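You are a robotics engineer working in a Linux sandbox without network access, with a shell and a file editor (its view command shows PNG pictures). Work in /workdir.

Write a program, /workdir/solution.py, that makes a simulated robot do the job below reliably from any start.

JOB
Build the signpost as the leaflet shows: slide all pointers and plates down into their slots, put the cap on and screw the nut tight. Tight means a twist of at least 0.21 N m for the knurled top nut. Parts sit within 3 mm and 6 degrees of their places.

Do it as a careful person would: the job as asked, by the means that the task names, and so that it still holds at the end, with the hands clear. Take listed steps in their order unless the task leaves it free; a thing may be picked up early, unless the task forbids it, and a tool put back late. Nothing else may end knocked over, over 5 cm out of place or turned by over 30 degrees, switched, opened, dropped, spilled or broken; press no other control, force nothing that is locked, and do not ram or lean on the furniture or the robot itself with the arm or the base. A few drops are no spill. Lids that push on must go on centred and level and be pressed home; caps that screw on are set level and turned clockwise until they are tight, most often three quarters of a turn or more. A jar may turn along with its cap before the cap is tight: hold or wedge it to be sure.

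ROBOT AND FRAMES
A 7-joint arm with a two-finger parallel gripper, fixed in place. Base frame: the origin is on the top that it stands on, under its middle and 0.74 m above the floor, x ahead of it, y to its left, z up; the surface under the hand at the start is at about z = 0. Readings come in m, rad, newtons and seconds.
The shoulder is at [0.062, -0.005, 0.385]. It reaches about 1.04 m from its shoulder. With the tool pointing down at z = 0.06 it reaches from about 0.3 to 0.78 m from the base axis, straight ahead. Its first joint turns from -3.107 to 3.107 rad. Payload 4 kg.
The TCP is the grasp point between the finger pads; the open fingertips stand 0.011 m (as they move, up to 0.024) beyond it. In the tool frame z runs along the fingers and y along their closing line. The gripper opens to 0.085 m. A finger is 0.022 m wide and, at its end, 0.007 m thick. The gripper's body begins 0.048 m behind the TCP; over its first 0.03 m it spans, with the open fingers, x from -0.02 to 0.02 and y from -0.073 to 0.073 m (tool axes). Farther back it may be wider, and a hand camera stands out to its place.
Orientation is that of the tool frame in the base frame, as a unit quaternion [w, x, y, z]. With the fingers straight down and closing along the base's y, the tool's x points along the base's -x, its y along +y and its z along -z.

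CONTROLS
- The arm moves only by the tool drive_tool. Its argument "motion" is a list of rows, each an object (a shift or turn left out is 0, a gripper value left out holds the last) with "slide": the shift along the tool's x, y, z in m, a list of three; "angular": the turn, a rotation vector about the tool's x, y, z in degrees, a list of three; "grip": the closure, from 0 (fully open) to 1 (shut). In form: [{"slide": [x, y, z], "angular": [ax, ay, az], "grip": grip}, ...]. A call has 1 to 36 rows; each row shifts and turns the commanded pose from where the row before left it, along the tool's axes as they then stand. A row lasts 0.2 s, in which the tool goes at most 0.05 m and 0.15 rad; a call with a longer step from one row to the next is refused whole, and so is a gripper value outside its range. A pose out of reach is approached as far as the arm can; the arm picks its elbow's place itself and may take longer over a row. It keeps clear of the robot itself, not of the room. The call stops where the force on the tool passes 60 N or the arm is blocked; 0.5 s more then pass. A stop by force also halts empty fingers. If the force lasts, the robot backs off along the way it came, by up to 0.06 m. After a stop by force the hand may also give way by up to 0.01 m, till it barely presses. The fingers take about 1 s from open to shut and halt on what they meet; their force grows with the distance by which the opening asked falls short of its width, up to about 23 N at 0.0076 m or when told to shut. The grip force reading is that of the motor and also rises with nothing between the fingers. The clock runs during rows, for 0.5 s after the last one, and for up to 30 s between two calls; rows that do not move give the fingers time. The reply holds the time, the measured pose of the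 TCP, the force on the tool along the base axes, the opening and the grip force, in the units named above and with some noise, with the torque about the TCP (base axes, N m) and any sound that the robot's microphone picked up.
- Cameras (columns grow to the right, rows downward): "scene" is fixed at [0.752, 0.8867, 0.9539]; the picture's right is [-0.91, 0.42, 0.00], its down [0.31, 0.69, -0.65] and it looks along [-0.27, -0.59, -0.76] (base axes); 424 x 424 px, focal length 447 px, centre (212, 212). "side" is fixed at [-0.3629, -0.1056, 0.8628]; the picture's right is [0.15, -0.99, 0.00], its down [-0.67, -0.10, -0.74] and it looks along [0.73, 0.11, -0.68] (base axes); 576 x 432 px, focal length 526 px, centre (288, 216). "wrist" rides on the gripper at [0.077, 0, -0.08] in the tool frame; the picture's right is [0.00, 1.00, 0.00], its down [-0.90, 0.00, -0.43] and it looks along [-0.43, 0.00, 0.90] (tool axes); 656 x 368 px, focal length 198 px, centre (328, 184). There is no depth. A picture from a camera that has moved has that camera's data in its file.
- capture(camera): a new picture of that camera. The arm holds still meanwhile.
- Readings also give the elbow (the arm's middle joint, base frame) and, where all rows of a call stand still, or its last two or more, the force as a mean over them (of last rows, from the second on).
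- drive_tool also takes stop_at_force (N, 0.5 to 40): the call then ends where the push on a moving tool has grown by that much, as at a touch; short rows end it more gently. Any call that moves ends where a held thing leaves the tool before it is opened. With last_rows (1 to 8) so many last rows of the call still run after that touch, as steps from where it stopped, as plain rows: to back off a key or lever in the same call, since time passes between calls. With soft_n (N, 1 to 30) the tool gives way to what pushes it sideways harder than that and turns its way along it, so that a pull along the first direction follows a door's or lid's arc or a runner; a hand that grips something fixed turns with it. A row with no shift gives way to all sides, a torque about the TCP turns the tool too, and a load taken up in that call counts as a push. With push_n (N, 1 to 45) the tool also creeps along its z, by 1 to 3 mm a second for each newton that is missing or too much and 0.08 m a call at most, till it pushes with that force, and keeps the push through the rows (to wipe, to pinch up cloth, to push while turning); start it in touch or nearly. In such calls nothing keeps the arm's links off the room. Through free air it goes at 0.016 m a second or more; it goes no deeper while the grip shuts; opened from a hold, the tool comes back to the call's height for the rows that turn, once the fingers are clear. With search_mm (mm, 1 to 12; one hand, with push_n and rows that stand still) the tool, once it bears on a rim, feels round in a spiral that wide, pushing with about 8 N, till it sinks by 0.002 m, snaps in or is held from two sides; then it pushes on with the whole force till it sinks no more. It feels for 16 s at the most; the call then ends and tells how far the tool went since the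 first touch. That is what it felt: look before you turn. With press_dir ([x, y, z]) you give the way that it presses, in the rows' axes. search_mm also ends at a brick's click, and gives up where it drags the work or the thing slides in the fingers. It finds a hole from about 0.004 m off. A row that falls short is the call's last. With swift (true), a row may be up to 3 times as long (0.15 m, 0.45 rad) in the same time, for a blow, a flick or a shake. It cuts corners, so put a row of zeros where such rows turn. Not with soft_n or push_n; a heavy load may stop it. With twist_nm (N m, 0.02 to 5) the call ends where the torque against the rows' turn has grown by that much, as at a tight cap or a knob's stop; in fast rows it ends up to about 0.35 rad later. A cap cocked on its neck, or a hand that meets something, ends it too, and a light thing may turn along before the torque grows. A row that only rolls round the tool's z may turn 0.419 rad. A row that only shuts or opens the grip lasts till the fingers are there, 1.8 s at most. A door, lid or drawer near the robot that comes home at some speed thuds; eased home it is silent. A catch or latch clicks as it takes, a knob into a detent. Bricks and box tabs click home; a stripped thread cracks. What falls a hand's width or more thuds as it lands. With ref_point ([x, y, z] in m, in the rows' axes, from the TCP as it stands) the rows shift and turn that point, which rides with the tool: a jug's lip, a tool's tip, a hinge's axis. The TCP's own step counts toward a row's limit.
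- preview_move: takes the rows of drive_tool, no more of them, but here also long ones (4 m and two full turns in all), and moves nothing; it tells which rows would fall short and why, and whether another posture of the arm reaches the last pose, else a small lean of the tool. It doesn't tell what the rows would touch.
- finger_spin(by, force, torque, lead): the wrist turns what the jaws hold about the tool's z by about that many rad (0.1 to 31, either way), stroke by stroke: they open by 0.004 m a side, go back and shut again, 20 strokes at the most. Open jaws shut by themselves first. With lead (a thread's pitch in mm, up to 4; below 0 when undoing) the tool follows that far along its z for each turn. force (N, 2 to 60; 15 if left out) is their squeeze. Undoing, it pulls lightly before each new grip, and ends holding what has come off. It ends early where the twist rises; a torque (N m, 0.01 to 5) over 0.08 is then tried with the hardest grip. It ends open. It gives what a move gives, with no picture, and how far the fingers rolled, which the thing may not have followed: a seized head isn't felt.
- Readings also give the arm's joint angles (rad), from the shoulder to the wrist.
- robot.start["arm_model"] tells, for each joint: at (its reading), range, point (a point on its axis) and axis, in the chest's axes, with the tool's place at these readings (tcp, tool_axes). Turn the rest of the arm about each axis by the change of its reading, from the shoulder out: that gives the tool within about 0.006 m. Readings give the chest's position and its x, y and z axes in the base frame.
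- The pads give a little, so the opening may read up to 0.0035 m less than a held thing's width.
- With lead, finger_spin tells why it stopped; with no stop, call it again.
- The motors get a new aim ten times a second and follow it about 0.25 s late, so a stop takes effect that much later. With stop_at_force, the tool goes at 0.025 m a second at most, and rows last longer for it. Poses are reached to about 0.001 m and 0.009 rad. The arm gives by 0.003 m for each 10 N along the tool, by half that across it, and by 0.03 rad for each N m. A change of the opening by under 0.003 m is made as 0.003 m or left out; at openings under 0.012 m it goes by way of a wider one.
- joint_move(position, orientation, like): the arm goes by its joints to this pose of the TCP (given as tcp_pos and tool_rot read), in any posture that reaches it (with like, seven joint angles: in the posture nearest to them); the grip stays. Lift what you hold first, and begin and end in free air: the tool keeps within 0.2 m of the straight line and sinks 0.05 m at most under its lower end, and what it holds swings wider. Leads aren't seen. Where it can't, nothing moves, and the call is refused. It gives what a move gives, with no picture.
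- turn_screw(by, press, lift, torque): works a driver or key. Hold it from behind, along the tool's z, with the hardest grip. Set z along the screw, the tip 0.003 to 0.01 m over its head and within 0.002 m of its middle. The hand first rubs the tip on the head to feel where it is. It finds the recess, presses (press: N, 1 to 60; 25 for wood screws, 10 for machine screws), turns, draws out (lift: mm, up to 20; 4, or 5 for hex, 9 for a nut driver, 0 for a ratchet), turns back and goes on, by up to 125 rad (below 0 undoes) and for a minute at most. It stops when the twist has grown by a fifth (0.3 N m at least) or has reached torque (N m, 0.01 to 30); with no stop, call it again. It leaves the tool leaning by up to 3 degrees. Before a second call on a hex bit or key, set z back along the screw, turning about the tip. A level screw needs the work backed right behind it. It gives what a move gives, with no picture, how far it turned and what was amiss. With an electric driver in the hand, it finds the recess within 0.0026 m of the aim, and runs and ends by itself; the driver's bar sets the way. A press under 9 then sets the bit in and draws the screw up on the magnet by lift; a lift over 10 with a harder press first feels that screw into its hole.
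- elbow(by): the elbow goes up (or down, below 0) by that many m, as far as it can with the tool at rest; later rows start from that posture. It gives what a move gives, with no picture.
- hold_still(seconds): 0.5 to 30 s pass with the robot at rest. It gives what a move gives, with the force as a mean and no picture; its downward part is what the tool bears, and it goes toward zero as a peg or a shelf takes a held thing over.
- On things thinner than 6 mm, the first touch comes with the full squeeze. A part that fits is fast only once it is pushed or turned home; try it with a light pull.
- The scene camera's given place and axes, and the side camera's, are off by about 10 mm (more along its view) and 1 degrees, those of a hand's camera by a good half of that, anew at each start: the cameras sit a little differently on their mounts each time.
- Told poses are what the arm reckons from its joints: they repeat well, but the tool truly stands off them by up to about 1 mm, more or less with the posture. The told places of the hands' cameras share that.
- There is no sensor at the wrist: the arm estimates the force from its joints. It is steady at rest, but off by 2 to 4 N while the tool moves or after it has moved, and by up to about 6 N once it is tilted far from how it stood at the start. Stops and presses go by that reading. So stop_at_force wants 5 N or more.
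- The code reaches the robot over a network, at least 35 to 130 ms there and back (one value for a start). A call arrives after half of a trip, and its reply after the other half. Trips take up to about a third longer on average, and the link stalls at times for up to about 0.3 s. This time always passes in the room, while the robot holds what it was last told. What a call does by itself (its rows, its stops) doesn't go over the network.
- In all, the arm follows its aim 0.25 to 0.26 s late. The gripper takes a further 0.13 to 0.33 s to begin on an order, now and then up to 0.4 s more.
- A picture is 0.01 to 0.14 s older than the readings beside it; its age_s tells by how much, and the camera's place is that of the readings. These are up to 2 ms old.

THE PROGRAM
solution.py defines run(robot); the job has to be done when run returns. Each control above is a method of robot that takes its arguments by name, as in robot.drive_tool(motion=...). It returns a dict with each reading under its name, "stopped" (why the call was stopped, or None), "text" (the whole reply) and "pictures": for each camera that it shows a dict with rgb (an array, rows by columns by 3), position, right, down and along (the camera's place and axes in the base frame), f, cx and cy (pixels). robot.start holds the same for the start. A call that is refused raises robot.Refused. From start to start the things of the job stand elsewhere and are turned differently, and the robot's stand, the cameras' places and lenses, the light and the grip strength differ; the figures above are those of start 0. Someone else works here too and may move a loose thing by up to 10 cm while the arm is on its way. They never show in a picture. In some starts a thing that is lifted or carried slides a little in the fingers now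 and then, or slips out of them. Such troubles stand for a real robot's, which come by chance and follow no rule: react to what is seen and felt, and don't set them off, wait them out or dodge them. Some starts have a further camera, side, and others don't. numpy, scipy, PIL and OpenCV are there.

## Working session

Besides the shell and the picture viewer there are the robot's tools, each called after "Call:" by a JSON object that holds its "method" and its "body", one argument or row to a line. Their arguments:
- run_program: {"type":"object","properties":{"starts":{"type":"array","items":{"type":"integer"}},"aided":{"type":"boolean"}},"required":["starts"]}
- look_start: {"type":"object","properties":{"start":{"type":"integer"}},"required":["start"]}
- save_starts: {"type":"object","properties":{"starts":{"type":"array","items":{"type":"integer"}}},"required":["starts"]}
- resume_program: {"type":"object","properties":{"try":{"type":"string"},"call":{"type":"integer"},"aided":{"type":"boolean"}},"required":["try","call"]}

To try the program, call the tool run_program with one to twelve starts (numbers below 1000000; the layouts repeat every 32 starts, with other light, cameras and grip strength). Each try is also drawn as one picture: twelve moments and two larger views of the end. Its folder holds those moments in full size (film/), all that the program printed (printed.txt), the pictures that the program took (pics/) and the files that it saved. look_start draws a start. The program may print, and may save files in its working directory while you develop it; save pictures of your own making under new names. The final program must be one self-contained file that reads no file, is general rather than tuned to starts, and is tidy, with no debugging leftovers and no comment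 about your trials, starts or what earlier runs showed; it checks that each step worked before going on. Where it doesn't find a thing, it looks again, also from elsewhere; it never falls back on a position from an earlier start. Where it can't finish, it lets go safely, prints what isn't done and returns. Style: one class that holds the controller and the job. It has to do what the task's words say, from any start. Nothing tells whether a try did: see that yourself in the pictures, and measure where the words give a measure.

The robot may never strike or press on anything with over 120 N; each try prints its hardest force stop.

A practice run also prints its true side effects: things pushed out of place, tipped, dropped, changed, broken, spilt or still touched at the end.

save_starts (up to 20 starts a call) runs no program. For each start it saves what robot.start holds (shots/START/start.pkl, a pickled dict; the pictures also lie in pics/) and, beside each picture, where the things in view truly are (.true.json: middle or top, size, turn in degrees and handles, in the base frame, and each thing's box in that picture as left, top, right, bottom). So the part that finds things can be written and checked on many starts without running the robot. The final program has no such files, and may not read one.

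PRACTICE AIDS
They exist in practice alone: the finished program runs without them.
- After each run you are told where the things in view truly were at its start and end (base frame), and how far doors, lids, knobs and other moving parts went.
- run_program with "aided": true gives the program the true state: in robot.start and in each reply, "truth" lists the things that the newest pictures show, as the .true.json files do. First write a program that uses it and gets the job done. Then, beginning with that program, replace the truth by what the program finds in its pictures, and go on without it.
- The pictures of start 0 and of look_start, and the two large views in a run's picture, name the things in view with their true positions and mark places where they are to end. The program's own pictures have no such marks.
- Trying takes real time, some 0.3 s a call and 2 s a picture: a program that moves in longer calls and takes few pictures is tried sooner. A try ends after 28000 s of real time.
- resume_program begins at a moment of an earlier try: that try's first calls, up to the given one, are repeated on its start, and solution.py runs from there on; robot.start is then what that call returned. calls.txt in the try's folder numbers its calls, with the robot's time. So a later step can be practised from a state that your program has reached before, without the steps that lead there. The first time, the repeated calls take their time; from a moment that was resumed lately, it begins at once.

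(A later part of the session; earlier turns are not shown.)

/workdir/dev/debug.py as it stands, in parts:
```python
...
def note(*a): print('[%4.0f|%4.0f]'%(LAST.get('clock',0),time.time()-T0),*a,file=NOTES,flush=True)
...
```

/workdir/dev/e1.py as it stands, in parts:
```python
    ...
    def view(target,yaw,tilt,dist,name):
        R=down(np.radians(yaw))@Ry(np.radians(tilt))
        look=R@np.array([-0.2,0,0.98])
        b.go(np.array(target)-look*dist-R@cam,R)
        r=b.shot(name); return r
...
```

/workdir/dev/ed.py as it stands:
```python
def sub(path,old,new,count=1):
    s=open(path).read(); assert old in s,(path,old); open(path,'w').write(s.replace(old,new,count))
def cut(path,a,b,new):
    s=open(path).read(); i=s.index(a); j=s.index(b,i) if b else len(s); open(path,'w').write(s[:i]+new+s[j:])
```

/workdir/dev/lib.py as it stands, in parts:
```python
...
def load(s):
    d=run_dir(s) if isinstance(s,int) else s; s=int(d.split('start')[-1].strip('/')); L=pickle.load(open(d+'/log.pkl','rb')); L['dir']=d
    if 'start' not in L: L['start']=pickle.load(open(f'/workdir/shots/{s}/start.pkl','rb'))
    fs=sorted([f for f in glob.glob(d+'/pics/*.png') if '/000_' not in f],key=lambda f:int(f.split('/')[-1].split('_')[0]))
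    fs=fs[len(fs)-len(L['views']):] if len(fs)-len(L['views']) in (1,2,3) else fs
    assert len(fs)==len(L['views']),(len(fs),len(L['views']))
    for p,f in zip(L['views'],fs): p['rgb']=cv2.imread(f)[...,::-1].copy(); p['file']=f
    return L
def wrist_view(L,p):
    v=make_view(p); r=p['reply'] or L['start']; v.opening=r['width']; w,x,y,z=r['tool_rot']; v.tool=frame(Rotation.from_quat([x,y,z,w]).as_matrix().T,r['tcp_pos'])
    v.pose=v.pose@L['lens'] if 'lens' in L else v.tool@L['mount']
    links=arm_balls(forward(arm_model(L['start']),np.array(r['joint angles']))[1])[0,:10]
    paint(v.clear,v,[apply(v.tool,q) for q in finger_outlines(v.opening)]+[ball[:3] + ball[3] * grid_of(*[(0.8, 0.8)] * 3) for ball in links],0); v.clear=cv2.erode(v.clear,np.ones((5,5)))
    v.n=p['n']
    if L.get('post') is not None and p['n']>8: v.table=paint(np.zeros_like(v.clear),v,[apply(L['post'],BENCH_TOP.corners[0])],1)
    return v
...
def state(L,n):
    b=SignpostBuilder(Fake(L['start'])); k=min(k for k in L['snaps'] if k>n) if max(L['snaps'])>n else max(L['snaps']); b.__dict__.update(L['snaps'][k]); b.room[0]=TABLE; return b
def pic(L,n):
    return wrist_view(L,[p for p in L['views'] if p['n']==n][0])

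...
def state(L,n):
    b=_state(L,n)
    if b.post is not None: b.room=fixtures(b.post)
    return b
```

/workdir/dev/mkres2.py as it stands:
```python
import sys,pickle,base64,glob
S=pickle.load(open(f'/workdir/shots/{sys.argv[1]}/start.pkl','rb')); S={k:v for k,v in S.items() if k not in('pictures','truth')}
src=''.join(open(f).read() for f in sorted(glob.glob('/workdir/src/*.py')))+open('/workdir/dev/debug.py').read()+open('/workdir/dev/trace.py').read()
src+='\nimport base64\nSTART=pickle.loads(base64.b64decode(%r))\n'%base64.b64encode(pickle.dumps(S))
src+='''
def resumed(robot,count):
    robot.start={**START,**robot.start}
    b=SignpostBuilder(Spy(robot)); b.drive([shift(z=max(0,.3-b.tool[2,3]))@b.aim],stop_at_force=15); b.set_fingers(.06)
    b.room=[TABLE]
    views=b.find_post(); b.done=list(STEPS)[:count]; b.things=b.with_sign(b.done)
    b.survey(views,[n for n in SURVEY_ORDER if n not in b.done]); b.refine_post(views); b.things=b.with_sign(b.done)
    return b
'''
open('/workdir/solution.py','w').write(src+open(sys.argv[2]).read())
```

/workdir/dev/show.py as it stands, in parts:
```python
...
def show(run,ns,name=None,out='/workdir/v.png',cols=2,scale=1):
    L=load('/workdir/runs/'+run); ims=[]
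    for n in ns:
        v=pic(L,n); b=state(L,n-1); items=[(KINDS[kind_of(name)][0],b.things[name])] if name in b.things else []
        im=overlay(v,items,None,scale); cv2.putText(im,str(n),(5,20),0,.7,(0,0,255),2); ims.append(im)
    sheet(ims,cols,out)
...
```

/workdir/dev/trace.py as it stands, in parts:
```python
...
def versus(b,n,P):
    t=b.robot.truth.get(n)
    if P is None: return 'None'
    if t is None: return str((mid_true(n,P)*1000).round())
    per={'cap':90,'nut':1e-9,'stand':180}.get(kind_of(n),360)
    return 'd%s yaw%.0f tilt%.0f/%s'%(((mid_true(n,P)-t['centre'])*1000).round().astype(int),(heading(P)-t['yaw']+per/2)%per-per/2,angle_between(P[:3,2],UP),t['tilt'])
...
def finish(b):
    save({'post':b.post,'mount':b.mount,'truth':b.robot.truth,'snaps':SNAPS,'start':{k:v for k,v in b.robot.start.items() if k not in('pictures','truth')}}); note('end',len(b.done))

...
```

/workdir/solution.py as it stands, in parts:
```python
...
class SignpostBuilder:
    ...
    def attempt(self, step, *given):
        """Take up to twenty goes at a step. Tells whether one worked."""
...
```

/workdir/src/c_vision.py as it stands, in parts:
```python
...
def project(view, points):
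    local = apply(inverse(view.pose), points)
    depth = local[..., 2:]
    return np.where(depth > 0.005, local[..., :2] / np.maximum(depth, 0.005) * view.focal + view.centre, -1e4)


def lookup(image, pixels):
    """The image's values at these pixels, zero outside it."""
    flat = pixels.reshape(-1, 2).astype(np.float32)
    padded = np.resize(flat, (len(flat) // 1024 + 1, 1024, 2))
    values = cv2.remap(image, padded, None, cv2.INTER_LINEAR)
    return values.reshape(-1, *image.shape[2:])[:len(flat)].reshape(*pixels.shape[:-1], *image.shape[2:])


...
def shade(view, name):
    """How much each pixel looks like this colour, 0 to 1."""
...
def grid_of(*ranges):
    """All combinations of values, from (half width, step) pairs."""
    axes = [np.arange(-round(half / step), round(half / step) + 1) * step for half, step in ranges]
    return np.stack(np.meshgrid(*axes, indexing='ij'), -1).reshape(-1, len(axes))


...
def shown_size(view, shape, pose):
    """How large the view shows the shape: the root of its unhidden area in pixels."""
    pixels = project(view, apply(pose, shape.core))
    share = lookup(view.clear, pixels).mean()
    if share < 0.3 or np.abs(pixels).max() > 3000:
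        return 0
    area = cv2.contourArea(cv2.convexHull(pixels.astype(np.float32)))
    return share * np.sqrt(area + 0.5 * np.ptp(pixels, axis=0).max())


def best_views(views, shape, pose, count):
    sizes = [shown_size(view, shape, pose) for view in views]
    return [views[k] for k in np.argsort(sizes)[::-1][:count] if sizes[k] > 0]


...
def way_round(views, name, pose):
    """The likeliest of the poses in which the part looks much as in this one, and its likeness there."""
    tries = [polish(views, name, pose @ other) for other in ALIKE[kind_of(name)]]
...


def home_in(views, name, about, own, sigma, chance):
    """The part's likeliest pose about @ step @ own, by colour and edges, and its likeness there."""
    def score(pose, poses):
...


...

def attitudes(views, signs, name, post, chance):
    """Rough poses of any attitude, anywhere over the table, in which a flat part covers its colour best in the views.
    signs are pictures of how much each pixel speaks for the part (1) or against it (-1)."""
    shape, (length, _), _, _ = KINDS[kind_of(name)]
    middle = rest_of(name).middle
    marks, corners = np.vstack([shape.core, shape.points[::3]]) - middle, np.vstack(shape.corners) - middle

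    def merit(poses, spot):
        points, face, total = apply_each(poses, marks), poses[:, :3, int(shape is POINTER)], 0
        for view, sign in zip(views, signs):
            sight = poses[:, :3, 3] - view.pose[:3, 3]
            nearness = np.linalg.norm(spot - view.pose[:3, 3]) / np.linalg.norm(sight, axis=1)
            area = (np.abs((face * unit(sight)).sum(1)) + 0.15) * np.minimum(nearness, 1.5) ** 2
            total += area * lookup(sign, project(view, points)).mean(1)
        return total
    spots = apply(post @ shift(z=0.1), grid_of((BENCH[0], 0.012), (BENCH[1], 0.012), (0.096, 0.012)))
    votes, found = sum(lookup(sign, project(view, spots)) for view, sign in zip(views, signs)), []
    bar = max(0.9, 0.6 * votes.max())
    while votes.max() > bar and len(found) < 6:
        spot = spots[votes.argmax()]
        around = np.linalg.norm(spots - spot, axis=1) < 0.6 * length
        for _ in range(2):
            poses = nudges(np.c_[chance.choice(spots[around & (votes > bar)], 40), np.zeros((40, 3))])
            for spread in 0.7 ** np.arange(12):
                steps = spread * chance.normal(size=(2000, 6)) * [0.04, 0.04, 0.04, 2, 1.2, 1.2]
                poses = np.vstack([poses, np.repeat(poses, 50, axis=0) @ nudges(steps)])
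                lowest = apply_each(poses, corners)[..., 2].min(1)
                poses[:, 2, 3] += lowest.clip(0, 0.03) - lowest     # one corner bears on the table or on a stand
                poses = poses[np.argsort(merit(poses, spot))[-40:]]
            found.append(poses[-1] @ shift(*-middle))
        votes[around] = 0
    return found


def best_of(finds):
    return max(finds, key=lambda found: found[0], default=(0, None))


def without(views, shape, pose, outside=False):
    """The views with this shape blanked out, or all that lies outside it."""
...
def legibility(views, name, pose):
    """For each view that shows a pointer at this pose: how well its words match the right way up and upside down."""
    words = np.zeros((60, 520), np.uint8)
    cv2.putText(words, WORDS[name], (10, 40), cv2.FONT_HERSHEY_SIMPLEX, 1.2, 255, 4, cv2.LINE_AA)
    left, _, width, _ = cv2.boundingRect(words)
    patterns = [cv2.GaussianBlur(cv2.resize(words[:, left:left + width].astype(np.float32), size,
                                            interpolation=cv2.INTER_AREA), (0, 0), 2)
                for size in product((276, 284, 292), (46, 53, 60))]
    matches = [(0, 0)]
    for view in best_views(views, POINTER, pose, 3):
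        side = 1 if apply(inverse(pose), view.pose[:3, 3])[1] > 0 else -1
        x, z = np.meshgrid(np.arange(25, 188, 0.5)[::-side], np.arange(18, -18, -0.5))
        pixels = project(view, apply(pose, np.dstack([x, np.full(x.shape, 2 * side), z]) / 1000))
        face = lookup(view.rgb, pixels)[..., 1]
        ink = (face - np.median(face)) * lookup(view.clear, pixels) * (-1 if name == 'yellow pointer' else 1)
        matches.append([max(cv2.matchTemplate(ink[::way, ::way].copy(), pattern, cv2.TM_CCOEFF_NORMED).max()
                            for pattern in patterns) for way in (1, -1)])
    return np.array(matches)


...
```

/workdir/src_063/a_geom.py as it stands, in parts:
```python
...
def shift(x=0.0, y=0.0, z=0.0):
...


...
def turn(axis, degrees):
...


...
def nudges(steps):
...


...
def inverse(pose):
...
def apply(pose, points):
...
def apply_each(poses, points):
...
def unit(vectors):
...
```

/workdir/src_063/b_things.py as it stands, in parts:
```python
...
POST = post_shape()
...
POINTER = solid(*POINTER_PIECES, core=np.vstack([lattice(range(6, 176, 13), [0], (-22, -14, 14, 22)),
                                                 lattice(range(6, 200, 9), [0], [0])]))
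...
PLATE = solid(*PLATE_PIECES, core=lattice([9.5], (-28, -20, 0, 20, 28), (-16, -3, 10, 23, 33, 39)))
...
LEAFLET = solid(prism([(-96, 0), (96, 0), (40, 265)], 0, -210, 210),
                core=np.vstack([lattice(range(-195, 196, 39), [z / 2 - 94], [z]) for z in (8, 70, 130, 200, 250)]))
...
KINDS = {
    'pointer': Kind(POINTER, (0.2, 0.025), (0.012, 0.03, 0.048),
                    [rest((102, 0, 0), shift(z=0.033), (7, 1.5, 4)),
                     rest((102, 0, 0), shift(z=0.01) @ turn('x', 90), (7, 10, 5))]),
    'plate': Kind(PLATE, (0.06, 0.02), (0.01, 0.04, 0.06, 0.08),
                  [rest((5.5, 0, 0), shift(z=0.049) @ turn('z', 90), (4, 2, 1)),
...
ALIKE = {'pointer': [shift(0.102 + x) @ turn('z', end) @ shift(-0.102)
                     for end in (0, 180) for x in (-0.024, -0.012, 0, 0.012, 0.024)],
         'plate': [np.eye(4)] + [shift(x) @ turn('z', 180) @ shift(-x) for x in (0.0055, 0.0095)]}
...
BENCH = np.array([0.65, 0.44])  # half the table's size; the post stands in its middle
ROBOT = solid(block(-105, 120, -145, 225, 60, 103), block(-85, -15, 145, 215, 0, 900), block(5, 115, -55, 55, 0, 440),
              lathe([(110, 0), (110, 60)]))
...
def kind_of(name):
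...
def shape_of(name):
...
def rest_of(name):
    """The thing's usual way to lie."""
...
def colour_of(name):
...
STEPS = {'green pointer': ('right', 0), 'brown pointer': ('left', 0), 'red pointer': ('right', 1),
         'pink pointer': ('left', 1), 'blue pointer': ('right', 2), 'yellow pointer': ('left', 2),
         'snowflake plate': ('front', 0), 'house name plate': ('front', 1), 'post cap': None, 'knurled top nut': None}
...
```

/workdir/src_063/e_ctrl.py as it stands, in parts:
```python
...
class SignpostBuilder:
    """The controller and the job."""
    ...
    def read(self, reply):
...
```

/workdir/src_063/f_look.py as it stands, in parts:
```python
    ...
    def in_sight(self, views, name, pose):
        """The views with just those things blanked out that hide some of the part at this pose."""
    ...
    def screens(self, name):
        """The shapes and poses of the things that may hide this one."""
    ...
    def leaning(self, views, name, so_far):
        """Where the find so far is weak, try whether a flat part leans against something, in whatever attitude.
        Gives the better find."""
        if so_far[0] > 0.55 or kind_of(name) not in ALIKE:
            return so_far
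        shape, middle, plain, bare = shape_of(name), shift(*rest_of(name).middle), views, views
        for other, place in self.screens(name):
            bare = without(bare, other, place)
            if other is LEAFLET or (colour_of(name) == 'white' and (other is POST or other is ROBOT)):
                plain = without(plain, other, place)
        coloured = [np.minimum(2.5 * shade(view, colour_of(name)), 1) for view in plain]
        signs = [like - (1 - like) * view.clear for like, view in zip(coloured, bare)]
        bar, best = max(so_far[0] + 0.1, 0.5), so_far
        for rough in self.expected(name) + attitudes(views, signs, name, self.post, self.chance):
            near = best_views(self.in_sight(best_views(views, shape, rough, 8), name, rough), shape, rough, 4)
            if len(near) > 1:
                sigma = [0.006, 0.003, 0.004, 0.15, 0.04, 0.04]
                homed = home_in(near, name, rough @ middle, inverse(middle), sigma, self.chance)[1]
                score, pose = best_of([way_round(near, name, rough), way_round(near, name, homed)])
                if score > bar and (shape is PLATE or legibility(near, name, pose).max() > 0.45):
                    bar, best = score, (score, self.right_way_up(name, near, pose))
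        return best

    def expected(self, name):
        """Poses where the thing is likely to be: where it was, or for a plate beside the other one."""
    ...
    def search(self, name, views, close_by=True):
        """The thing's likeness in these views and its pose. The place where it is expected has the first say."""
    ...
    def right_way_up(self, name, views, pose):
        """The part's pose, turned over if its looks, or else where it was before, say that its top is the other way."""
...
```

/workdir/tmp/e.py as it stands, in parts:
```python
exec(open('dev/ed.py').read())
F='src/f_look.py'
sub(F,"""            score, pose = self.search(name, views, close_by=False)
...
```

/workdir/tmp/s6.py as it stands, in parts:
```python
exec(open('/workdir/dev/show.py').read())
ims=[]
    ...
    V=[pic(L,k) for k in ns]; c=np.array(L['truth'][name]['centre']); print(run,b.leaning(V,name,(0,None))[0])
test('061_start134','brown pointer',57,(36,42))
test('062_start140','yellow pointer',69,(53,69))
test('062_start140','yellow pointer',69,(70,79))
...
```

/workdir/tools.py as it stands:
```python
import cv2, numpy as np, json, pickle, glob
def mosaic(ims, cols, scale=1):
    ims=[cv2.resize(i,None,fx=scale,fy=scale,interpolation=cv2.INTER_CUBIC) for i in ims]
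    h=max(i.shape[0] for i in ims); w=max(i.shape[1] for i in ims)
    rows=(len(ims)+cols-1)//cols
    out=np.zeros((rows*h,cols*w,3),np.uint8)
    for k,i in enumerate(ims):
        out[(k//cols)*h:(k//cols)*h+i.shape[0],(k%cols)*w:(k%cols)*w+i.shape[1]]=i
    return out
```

```bash
cd /workdir && export OMP_NUM_THREADS=1 && cat > tmp/s7.py <<'E'
import sys
exec(open('/workdir/dev/show.py').read())
src=open('/workdir/src/c_vision.py').read()
a=src.index('def attitudes'); z=src.index('def best_of')
V_=sys.argv[1]
code=src[a:z]
if 'p1' in V_: code=code.replace('np.minimum(nearness, 1.5) ** 2','np.minimum(nearness, 1.5)')
if 'p0' in V_: code=code.replace('np.minimum(nearness, 1.5) ** 2','1')
if 'core' in V_: code=code.replace('np.vstack([shape.core, shape.points[::3]])','shape.core')
if 'low' in V_: code=code.replace('lowest.clip(0, 0.03)','lowest.clip(0, 0.012)')
exec(code)
def leaning(self, views, name, so_far):
    shape, middle, plain, bare = shape_of(name), shift(*rest_of(name).middle), views, views
    for other, place in self.screens(name):
        bare = without(bare, other, place)
        if other is LEAFLET or (colour_of(name) in ('white','brown') and (other is POST or other is ROBOT)):
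            plain = without(plain, other, place)
    coloured = [np.minimum(2.5 * shade(view, colour_of(name)), 1) for view in plain]
    signs = [like - (1 - like) * view.clear for like, view in zip(coloured, bare)]
    bar, best = max(so_far[0] + 0.1, 0.5), so_far
    for rough in self.expected(name) + attitudes(views, signs, name, self.post, self.chance):
        near = best_views(self.in_sight(best_views(views, shape, rough, 8), name, rough), shape, rough, 4)
        if len(near) > 1:
            sigma = [0.02, 0.004, 0.004, 0.15, 0.05, 0.05]
            homed = [home_in(near, name, rough @ middle @ turn('z',end), inverse(middle), sigma, self.chance) for end in (0,180)]
            score, pose = best_of([way_round(near, name, rough), way_round(near, name, best_of(homed)[1])])
            if score > bar and (shape is PLATE or legibility(near, name, pose).max() > 0.45):
                bar, best = score, (score, self.right_way_up(name, near, pose))
    return best
SignpostBuilder.leaning=leaning
def test(run,name,n,ns,reps=5):
    L=load('/workdir/runs/'+run); b=state(L,n); L['mount']=b.mount; b.things.pop(name,None)
    ns=[p['n'] for p in L['views'] if p['cam']=='wrist' and ns[0]<=p['n']<=ns[1]]
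    V=[pic(L,k) for k in ns]; c=np.array(L['truth'][name]['centre']); out=[]; t0=time.time()
    for rep in range(reps):
        s,P=b.leaning(V,name,(0,None)); out.append('-' if P is None else '%.2f/%d'%(s,np.linalg.norm(apply(P,[.1025,0,0])-c)*1000))
    print(V_,run,ns,'%.1fs'%((time.time()-t0)/reps),*out,flush=True)
test('061_start134','brown pointer',57,(36,42))
test('061_start134','brown pointer',57,(17,26))
test('061_start134','brown pointer',57,(58,64))
test('062_start140','yellow pointer',69,(70,79))
test('062_start140','yellow pointer',69,(38,52))
test('062_start140','yellow pointer',69,(53,69))
E
(python tmp/s7.py p2low > tmp/o1.txt; python tmp/s7.py p1core > tmp/o3.txt) & (python tmp/s7.py p1low > tmp/o2.txt;  python tmp/s7.py p1corelow > tmp/o4.txt); wait; cat tmp/o[1-4].txt
```

```text
p2low 061_start134 [38, 41] 5.4s 0.69/1 0.69/1 0.69/1 0.69/1 0.69/1
p2low 061_start134 [18, 21, 24, 26] 4.3s 0.68/1 - 0.68/1 - 0.68/1
p2low 061_start134 [59, 63] 2.5s 0.66/0 0.66/0 0.66/0 0.66/0 0.66/0
p2low 062_start140 [74, 79] 1.1s - - - - -
p2low 062_start140 [42, 47] 4.2s 0.80/1 0.80/1 0.80/1 0.80/1 0.80/1
p2low 062_start140 [53, 58, 62, 64, 67, 69] 5.2s 0.72/4 - - - 0.71/6
p1low 061_start134 [38, 41] 5.4s 0.69/1 0.69/1 0.69/1 0.69/1 0.69/1
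p1low 061_start134 [18, 21, 24, 26] 4.3s 0.68/1 0.68/1 0.68/1 0.68/1 0.68/1
p1low 061_start134 [59, 63] 1.6s - - - - -
p1low 062_start140 [74, 79] 1.2s - - - - -
p1low 062_start140 [42, 47] 3.0s 0.80/2 0.72/5 0.70/5 0.80/1 -
p1low 062_start140 [53, 58, 62, 64, 67, 69] 5.3s - - - - -
p1core 061_start134 [38, 41] 3.8s 0.69/1 0.69/1 - - 0.69/1
p1core 061_start134 [18, 21, 24, 26] 3.7s 0.69/1 0.69/0 0.69/1 0.69/1 0.69/1
p1core 061_start134 [59, 63] 1.8s - 0.66/0 0.66/0 0.66/0 0.66/0
p1core 062_start140 [74, 79] 1.0s - - - - -
p1core 062_start140 [42, 47] 2.6s 0.75/3 0.70/6 0.65/8 0.68/6 0.73/8
p1core 062_start140 [53, 58, 62, 64, 67, 69] 3.4s - - 0.71/6 0.74/2 0.74/2
p1corelow 061_start134 [38, 41] 3.7s 0.69/1 - - - -
p1corelow 061_start134 [18, 21, 24, 26] 3.9s 0.69/0 0.69/1 0.69/1 0.69/1 0.69/1
p1corelow 061_start134 [59, 63] 1.9s 0.66/0 0.66/0 0.66/0 0.66/0 -
p1corelow 062_start140 [74, 79] 1.0s - - - - -
p1corelow 062_start140 [42, 47] 2.6s 0.75/3 - 0.70/6 0.76/3 0.77/1
p1corelow 062_start140 [53, 58, 62, 64, 67, 69] 3.0s - - - - -
```

```bash
cd /workdir && export OMP_NUM_THREADS=1 && python - <<'E'
exec(open('dev/ed.py').read())
cut('src/c_vision.py',"def attitudes(","def best_of(",'''def attitudes(views, signs, name, post, chance):
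    """Rough poses of any attitude, anywhere over the table, in which a flat part covers its colour best in the views.
    signs are pictures of how much each pixel speaks for the part (1) or against it (-1)."""
    shape, (length, _), _, _ = KINDS[kind_of(name)]
    middle = rest_of(name).middle
    corners = np.vstack(shape.corners) - middle

    def merit(poses, spot, marks, power):
        points, face, total = apply_each(poses, marks - middle), poses[:, :3, int(shape is POINTER)], 0
        for view, sign in zip(views, signs):
            sight = poses[:, :3, 3] - view.pose[:3, 3]
            nearness = np.linalg.norm(spot - view.pose[:3, 3]) / np.linalg.norm(sight, axis=1)
            size = (np.abs((face * unit(sight)).sum(1)) + 0.15) * np.minimum(nearness, 1.5) ** power
            total += size * lookup(sign, project(view, points)).mean(1)
        return total
    spots = apply(post @ shift(z=0.1), grid_of((BENCH[0], 0.012), (BENCH[1], 0.012), (0.096, 0.012)))
    votes, found = sum(lookup(sign, project(view, spots)) for view, sign in zip(views, signs)), []
    bar = max(0.9, 0.6 * votes.max())
    while votes.max() > bar and len(found) < 8:
        spot = spots[votes.argmax()]
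        around = np.linalg.norm(spots - spot, axis=1) < 0.6 * length
        for marks, power in ((shape.core, 1), (np.vstack([shape.core, shape.points[::3]]), 2)):
            poses = nudges(np.c_[chance.choice(spots[around & (votes > bar)], 40), np.zeros((40, 3))])
            for spread in 0.7 ** np.arange(12):
                steps = spread * chance.normal(size=(2000, 6)) * [0.04, 0.04, 0.04, 2, 1.2, 1.2]
                poses = np.vstack([poses, np.repeat(poses, 50, axis=0) @ nudges(steps)])
                lowest = apply_each(poses, corners)[..., 2].min(1)
                poses[:, 2, 3] += lowest.clip(0, 0.03 / power) - lowest     # a corner bears on the table or a stand
                poses = poses[np.argsort(merit(poses, spot, marks, power))[-40:]]
            found.append(poses[-1] @ shift(*-middle))
        votes[around] = 0
    return found


''')
sub('src/f_look.py',"""            if other is LEAFLET or (colour_of(name) == 'white' and (other is POST or other is ROBOT)):
""","""            if other is LEAFLET or (colour_of(name) in ('white', 'brown') and (other is POST or other is ROBOT)):
""")
sub('src/f_look.py',"""            if len(near) > 1:
                sigma = [0.006, 0.003, 0.004, 0.15, 0.04, 0.04]
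                homed = home_in(near, name, rough @ middle, inverse(middle), sigma, self.chance)[1]
                score, pose = best_of([way_round(near, name, rough), way_round(near, name, homed)])
""","""            if len(near) > (shape is PLATE):
                homed = best_of([home_in(near, name, rough @ middle @ turn('z', end), inverse(middle),
                                         [0.02, 0.004, 0.004, 0.15, 0.05, 0.05], self.chance) for end in (0, 180)])
                score, pose = best_of([way_round(near, name, start) for start in (rough, homed[1])])
""")
E
grep -n "def cut" -A8 dev/ed.py; sed -n '/^def attitudes/,/^def without/p' src/c_vision.py | tail -12; time python tmp/s5.py
```

```text
3:def cut(path,a,b,new):
4-    s=open(path).read(); i=s.index(a); j=s.index(b,i) if b else len(s); open(path,'w').write(s[:i]+new+s[j:])
                poses[:, 2, 3] += lowest.clip(0, 0.03 / power) - lowest     # a corner bears on the table or a stand
                poses = poses[np.argsort(merit(poses, spot, marks, power))[-40:]]
            found.append(poses[-1] @ shift(*-middle))
        votes[around] = 0
    return found


def best_of(finds):
    return max(finds, key=lambda found: found[0], default=(0, None))


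def without(views, shape, pose, outside=False):
061_start134 [38, 41] 6.3s 0.69/1 0.69/1 0.69/1 0.69/1 0.69/1 0.69/1
061_start134 [18, 21, 24, 26] 7.2s 0.69/1 0.69/1 0.69/1 0.69/1 0.69/1 0.69/1
061_start134 [59, 63] 4.7s 0.66/0 0.66/0 0.66/0 0.66/0 0.66/0 0.66/0
062_start140 [74, 79] 2.3s 0.88/1 0.88/1 0.88/1 0.88/1 0.88/1 0.88/1
062_start140 [42, 47] 4.6s 0.80/1 0.80/1 0.80/1 0.83/3 0.80/1 0.84/2
062_start140 [53, 58, 62, 64, 67, 69] 5.2s 0.82/4 - - - - -
real	3m5.009s
user	2m56.850s
sys	0m8.311s
```

```bash
cd /workdir && cat dev/lev4.py dev/sv.py; ls -d runs/05[0-9]* | tr '\n' ' '; cat dev/lib.py | head -80
```

```text
# re-run the search at each logged locate of these kinds: python dev/lev4.py 'PATTERNS' kinds part
exec(open('/workdir/dev/lib.py').read()); import re
src=open('/workdir/dev/trace.py').read(); exec(src[src.index('def mid_true'):src.index('def hs')])
cases=[]
for d in sorted(sum((glob.glob('/workdir/runs/'+p) for p in sys.argv[1].split()),[])):
    for l in open(d+'/notes.txt'):
        m=re.match(r'\[.*?\] (\d+) (?:locate )?([a-z ]+?) (d\[|\{)',l)
        if m and m.group(2) in STEPS and kind_of(m.group(2)) in sys.argv[2]: cases.append((d,int(m.group(1)),m.group(2)))
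L={'dir':None}
for d,n,name in cases[int(sys.argv[3])::2]:
    if L['dir']!=d: L=load(d)
    ps=[p for p in L['views'] if p['n']<=n][-2:]; b=state(L,ps[0]['n']-1); L['mount']=b.mount; vs=[wrist_view(L,p) for p in ps]
    b.robot.truth={t['name']:t for p in ps for t in p['truth'] or []}; t0=time.time()
    sc,P=b.search(name,vs); extra=''
    if P is not None:
        extra='up %.2f'%b.right_way_up(name,b.table_only(vs,name),P)
        if kind_of(name) in('cap','nut'):
            K=KINDS[kind_of(name)]
            extra=' '.join('%.2f'%max(polish(vs,name,shift(*middle_of(name,P)[:2])@turn('z',h)@r.pose)[0] for h in range(0,360,30)) for r in K[3])+' axis %s tyaw %s'%(P[:3,2].round(1),b.robot.truth[name]['yaw'])
    print(d[14:],n,name[:6],'%.2f'%sc,versus(b,name,P),extra,'%.0fs'%(time.time()-t0),flush=True)
# python dev/sv.py 'PATTERNS' part variant : the first survey again
exec(open('/workdir/dev/lib.py').read()); import re
src=open('/workdir/dev/trace.py').read(); exec(src[src.index('def mid_true'):src.index('def hs')])
exec(sys.argv[3])
for d in sorted(sum((glob.glob('/workdir/runs/'+p) for p in sys.argv[1].split()),[]))[int(sys.argv[2])::2]:
    L=load(d); n=int(re.search(r'\] (\d+) survey',open(d+'/notes.txt').read()).group(1))
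    b=state(L,n-1); b.things={}; L['mount']=b.mount; ps=[p for p in L['views'] if p['n']<=n and p['cam']=='wrist']
    ps=ps[-9:]; vs=[wrist_view(L,p) for p in ps]; T=[t for p in ps for t in p['truth'] or []]; out=[]
    for name in SURVEY_ORDER:
        sc,P=b.search(name,vs,close_by=False)
        if sc>(0.05 if name in STEPS else DOUBTFUL): b.things[name]=P
        c=[t for t in T if t['name']==(name if 'rack' not in name else 'pointer stand')]
        e=min(np.linalg.norm(mid_true(name,P)-t['centre']) for t in c) if P is not None and c else 9
        if e>.015 or sc<.4: out.append('%s %.2f %.0f'%(name[:5],sc,e*1000))
    print(d[14:],' | '.join(out),flush=True)
runs/050_start103 runs/051_start104 runs/052_start111 runs/052_start112 runs/052_start113 runs/052_start114 runs/052_start115 runs/052_start116 runs/052_start117 runs/052_start118 runs/052_start119 runs/052_start120 runs/052_start121 runs/052_start122 runs/053_start115 runs/054_start119 runs/055_start119 runs/056_start123 runs/056_start124 runs/056_start125 runs/056_start126 runs/056_start127 runs/056_start128 runs/056_start129 runs/056_start130 runs/056_start131 runs/056_start143 runs/056_start147 runs/056_start151 runs/057_start128 runs/058_start128 runs/059_start132 runs/059_start133 runs/059_start134 runs/059_start135 runs/059_start136 runs/059_start137 runs/059_start138 runs/059_start139 runs/059_start140 runs/059_start141 runs/059_start142 runs/059_start144 import sys,glob,pickle,json,time,types
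sys.path.insert(0,'/workdir')
exec(''.join(open(f).read() for f in sorted(glob.glob('/workdir/src/*.py'))))
from tools import mosaic
def truth_pose(t):
    k=kind_of(t['name']); p=shift(*t['centre'])@turn('z',t['yaw'])
    return p@{'pointer':shift(-.1025),'plate':shift(-.0055),'cap':shift(z=-.008),'nut':shift(z=-.0125)}.get(k,np.eye(4))
def run_dir(s):
    return sorted(glob.glob(f'/workdir/runs/00[6-9]_start{s}'))[0]
def load(s):
    d=run_dir(s) if isinstance(s,int) else s; s=int(d.split('start')[-1].strip('/')); L=pickle.load(open(d+'/log.pkl','rb')); L['dir']=d
    if 'start' not in L: L['start']=pickle.load(open(f'/workdir/shots/{s}/start.pkl','rb'))
    fs=sorted([f for f in glob.glob(d+'/pics/*.png') if '/000_' not in f],key=lambda f:int(f.split('/')[-1].split('_')[0]))
    fs=fs[len(fs)-len(L['views']):] if len(fs)-len(L['views']) in (1,2,3) else fs
    assert len(fs)==len(L['views']),(len(fs),len(L['views']))
    for p,f in zip(L['views'],fs): p['rgb']=cv2.imread(f)[...,::-1].copy(); p['file']=f
    return L
def wrist_view(L,p):
    v=make_view(p); r=p['reply'] or L['start']; v.opening=r['width']; w,x,y,z=r['tool_rot']; v.tool=frame(Rotation.from_quat([x,y,z,w]).as_matrix().T,r['tcp_pos'])
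    v.pose=v.pose@L['lens'] if 'lens' in L else v.tool@L['mount']
    links=arm_balls(forward(arm_model(L['start']),np.array(r['joint angles']))[1])[0,:10]
    paint(v.clear,v,[apply(v.tool,q) for q in finger_outlines(v.opening)]+[ball[:3] + ball[3] * grid_of(*[(0.8, 0.8)] * 3) for ball in links],0); v.clear=cv2.erode(v.clear,np.ones((5,5)))
    v.n=p['n']
    if L.get('post') is not None and p['n']>8: v.table=paint(np.zeros_like(v.clear),v,[apply(L['post'],BENCH_TOP.corners[0])],1)
    return v
class Fake:
    def __init__(s,start): s.start=start
def overlay(v,items,box_=None,scale=6):
    im=np.clip(v.rgb[...,::-1],0,255).astype(np.uint8)
    x0,y0,x1,y1=box_ or (0,0,im.shape[1],im.shape[0])
    im=cv2.resize(im[y0:y1,x0:x1],None,fx=scale,fy=scale,interpolation=cv2.INTER_CUBIC)
    for it in items:
        shape,pose=it[:2]; col=it[2] if len(it)>2 else (0,255,0)
        _,px,_=seen_edges(v,shape,pose,it[3] if len(it)>3 else ())
        for p in px: cv2.circle(im,(int(((p[0]-x0+.5)*scale-.5)*16),int(((p[1]-y0+.5)*scale-.5)*16)),16 if scale>1.5 else 8,col,-1,cv2.LINE_AA,4)
    return im
def mm(step): return np.round(np.array(step)*[1e3,1e3,1e3,57.3,57.3,57.3],2)
np.set_printoptions(suppress=True,linewidth=200)
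def state(L,n):
    b=SignpostBuilder(Fake(L['start'])); k=min(k for k in L['snaps'] if k>n) if max(L['snaps'])>n else max(L['snaps']); b.__dict__.update(L['snaps'][k]); b.room[0]=TABLE; return b
def pic(L,n):
    return wrist_view(L,[p for p in L['views'] if p['n']==n][0])

def angle_between(a,b): return np.degrees(np.arccos(np.clip(np.dot(a,b),-1,1)))
_state=state
def state(L,n):
    b=_state(L,n)
    if b.post is not None: b.room=fixtures(b.post)
    return b
```

```bash
cd /workdir && export OMP_NUM_THREADS=1 && cat > dev/lev5.py <<'E'
# re-run search + leaning at each logged locate: python dev/lev5.py 'PATTERNS' part
exec(open('/workdir/dev/lib.py').read()); import re
src=open('/workdir/dev/trace.py').read(); exec(src[src.index('def mid_true'):src.index('def hs')])
cases=[]
for d in sorted(sum((glob.glob('/workdir/runs/'+p) for p in sys.argv[1].split()),[])):
    for l in open(d+'/notes.txt'):
        m=re.match(r'\[.*?\] (\d+) (?:locate )?([a-z ]+?) (d\[|\{)',l)
        if m and m.group(2) in STEPS and kind_of(m.group(2)) in ALIKE: cases.append((d,int(m.group(1)),m.group(2)))
L={'dir':None}
for d,n,name in cases[int(sys.argv[2])::2]:
    if L['dir']!=d: L=load(d)
    ps=[p for p in L['views'] if p['n']<=n][-2:]; b=state(L,ps[0]['n']-1); L['mount']=b.mount; vs=[wrist_view(L,p) for p in ps]
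    b.robot.truth={t['name']:t for p in ps for t in p['truth'] or []}; t0=time.time()
    sc,P=b.search(name,vs); extra=''
    if sc<=.55:
        s2,P2=b.leaning(vs,name,(sc,P)); extra='LEAN '+('same' if P2 is P else '%.2f %s'%(s2,versus(b,name,P2)))
    print(d[14:],n,name[:6],'%.2f'%sc,versus(b,name,P),extra,'%.0fs'%(time.time()-t0),flush=True)
E
(python dev/lev5.py '056_* 052_*' 0 > tmp/l0.txt 2>&1 &) ; (python dev/lev5.py '056_* 052_*' 1 > tmp/l1.txt 2>&1 &) ; sleep 560; cat tmp/l0.txt tmp/l1.txt | wc -l; grep -h LEAN tmp/l0.txt tmp/l1.txt
```

```text
332
052_start114 198 blue p 0.48 d[3 0 1] yaw0 tilt1/0 LEAN same 3s
052_start115 1025 snowfl 0.53 d[ 0  0 -1] yaw-45 tilt90/90 LEAN same 5s
052_start115 1045 snowfl 0.54 d[0 0 0] yaw-55 tilt90/90 LEAN same 5s
052_start115 1065 snowfl 0.55 d[0 0 0] yaw-66 tilt90/90 LEAN same 5s
052_start115 1105 snowfl 0.53 d[0 0 0] yaw-94 tilt90/90 LEAN same 5s
052_start115 1125 snowfl 0.55 d[ 0  0 -1] yaw-25 tilt90/90 LEAN same 5s
052_start115 1145 snowfl 0.54 d[ 0  0 -1] yaw-75 tilt90/90 LEAN same 5s
052_start115 1165 snowfl 0.53 d[ 0  0 -1] yaw-20 tilt90/90 LEAN same 5s
056_start131 129 pink p 0.45 d[ 0 -1  0] yaw0 tilt0/0 LEAN same 4s
052_start111 166 brown  0.10 d[-29  -9  30] yaw-2 tilt1/90 LEAN same 10s
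052_start115 1017 snowfl 0.37 d[0 0 8] yaw-176 tilt80/90 LEAN same 7s
052_start115 1035 snowfl 0.54 d[0 0 0] yaw-45 tilt90/90 LEAN same 5s
052_start115 1055 snowfl 0.53 d[0 0 0] yaw-35 tilt90/90 LEAN same 5s
052_start115 1075 snowfl 0.51 d[0 0 0] yaw-6 tilt90/90 LEAN same 5s
052_start115 1095 snowfl 0.53 d[0 0 0] yaw-35 tilt90/90 LEAN same 5s
052_start115 1175 snowfl 0.55 d[0 0 0] yaw-22 tilt90/90 LEAN same 6s
052_start115 1195 snowfl 0.55 d[ 0  0 -1] yaw0 tilt90/90 LEAN same 5s
052_start116 413 house  0.54 d[ 0 -2  0] yaw-0 tilt1/0 LEAN same 4s
056_start128 376 house  0.54 d[-1  1  1] yaw0 tilt2/0 LEAN same 5s
```

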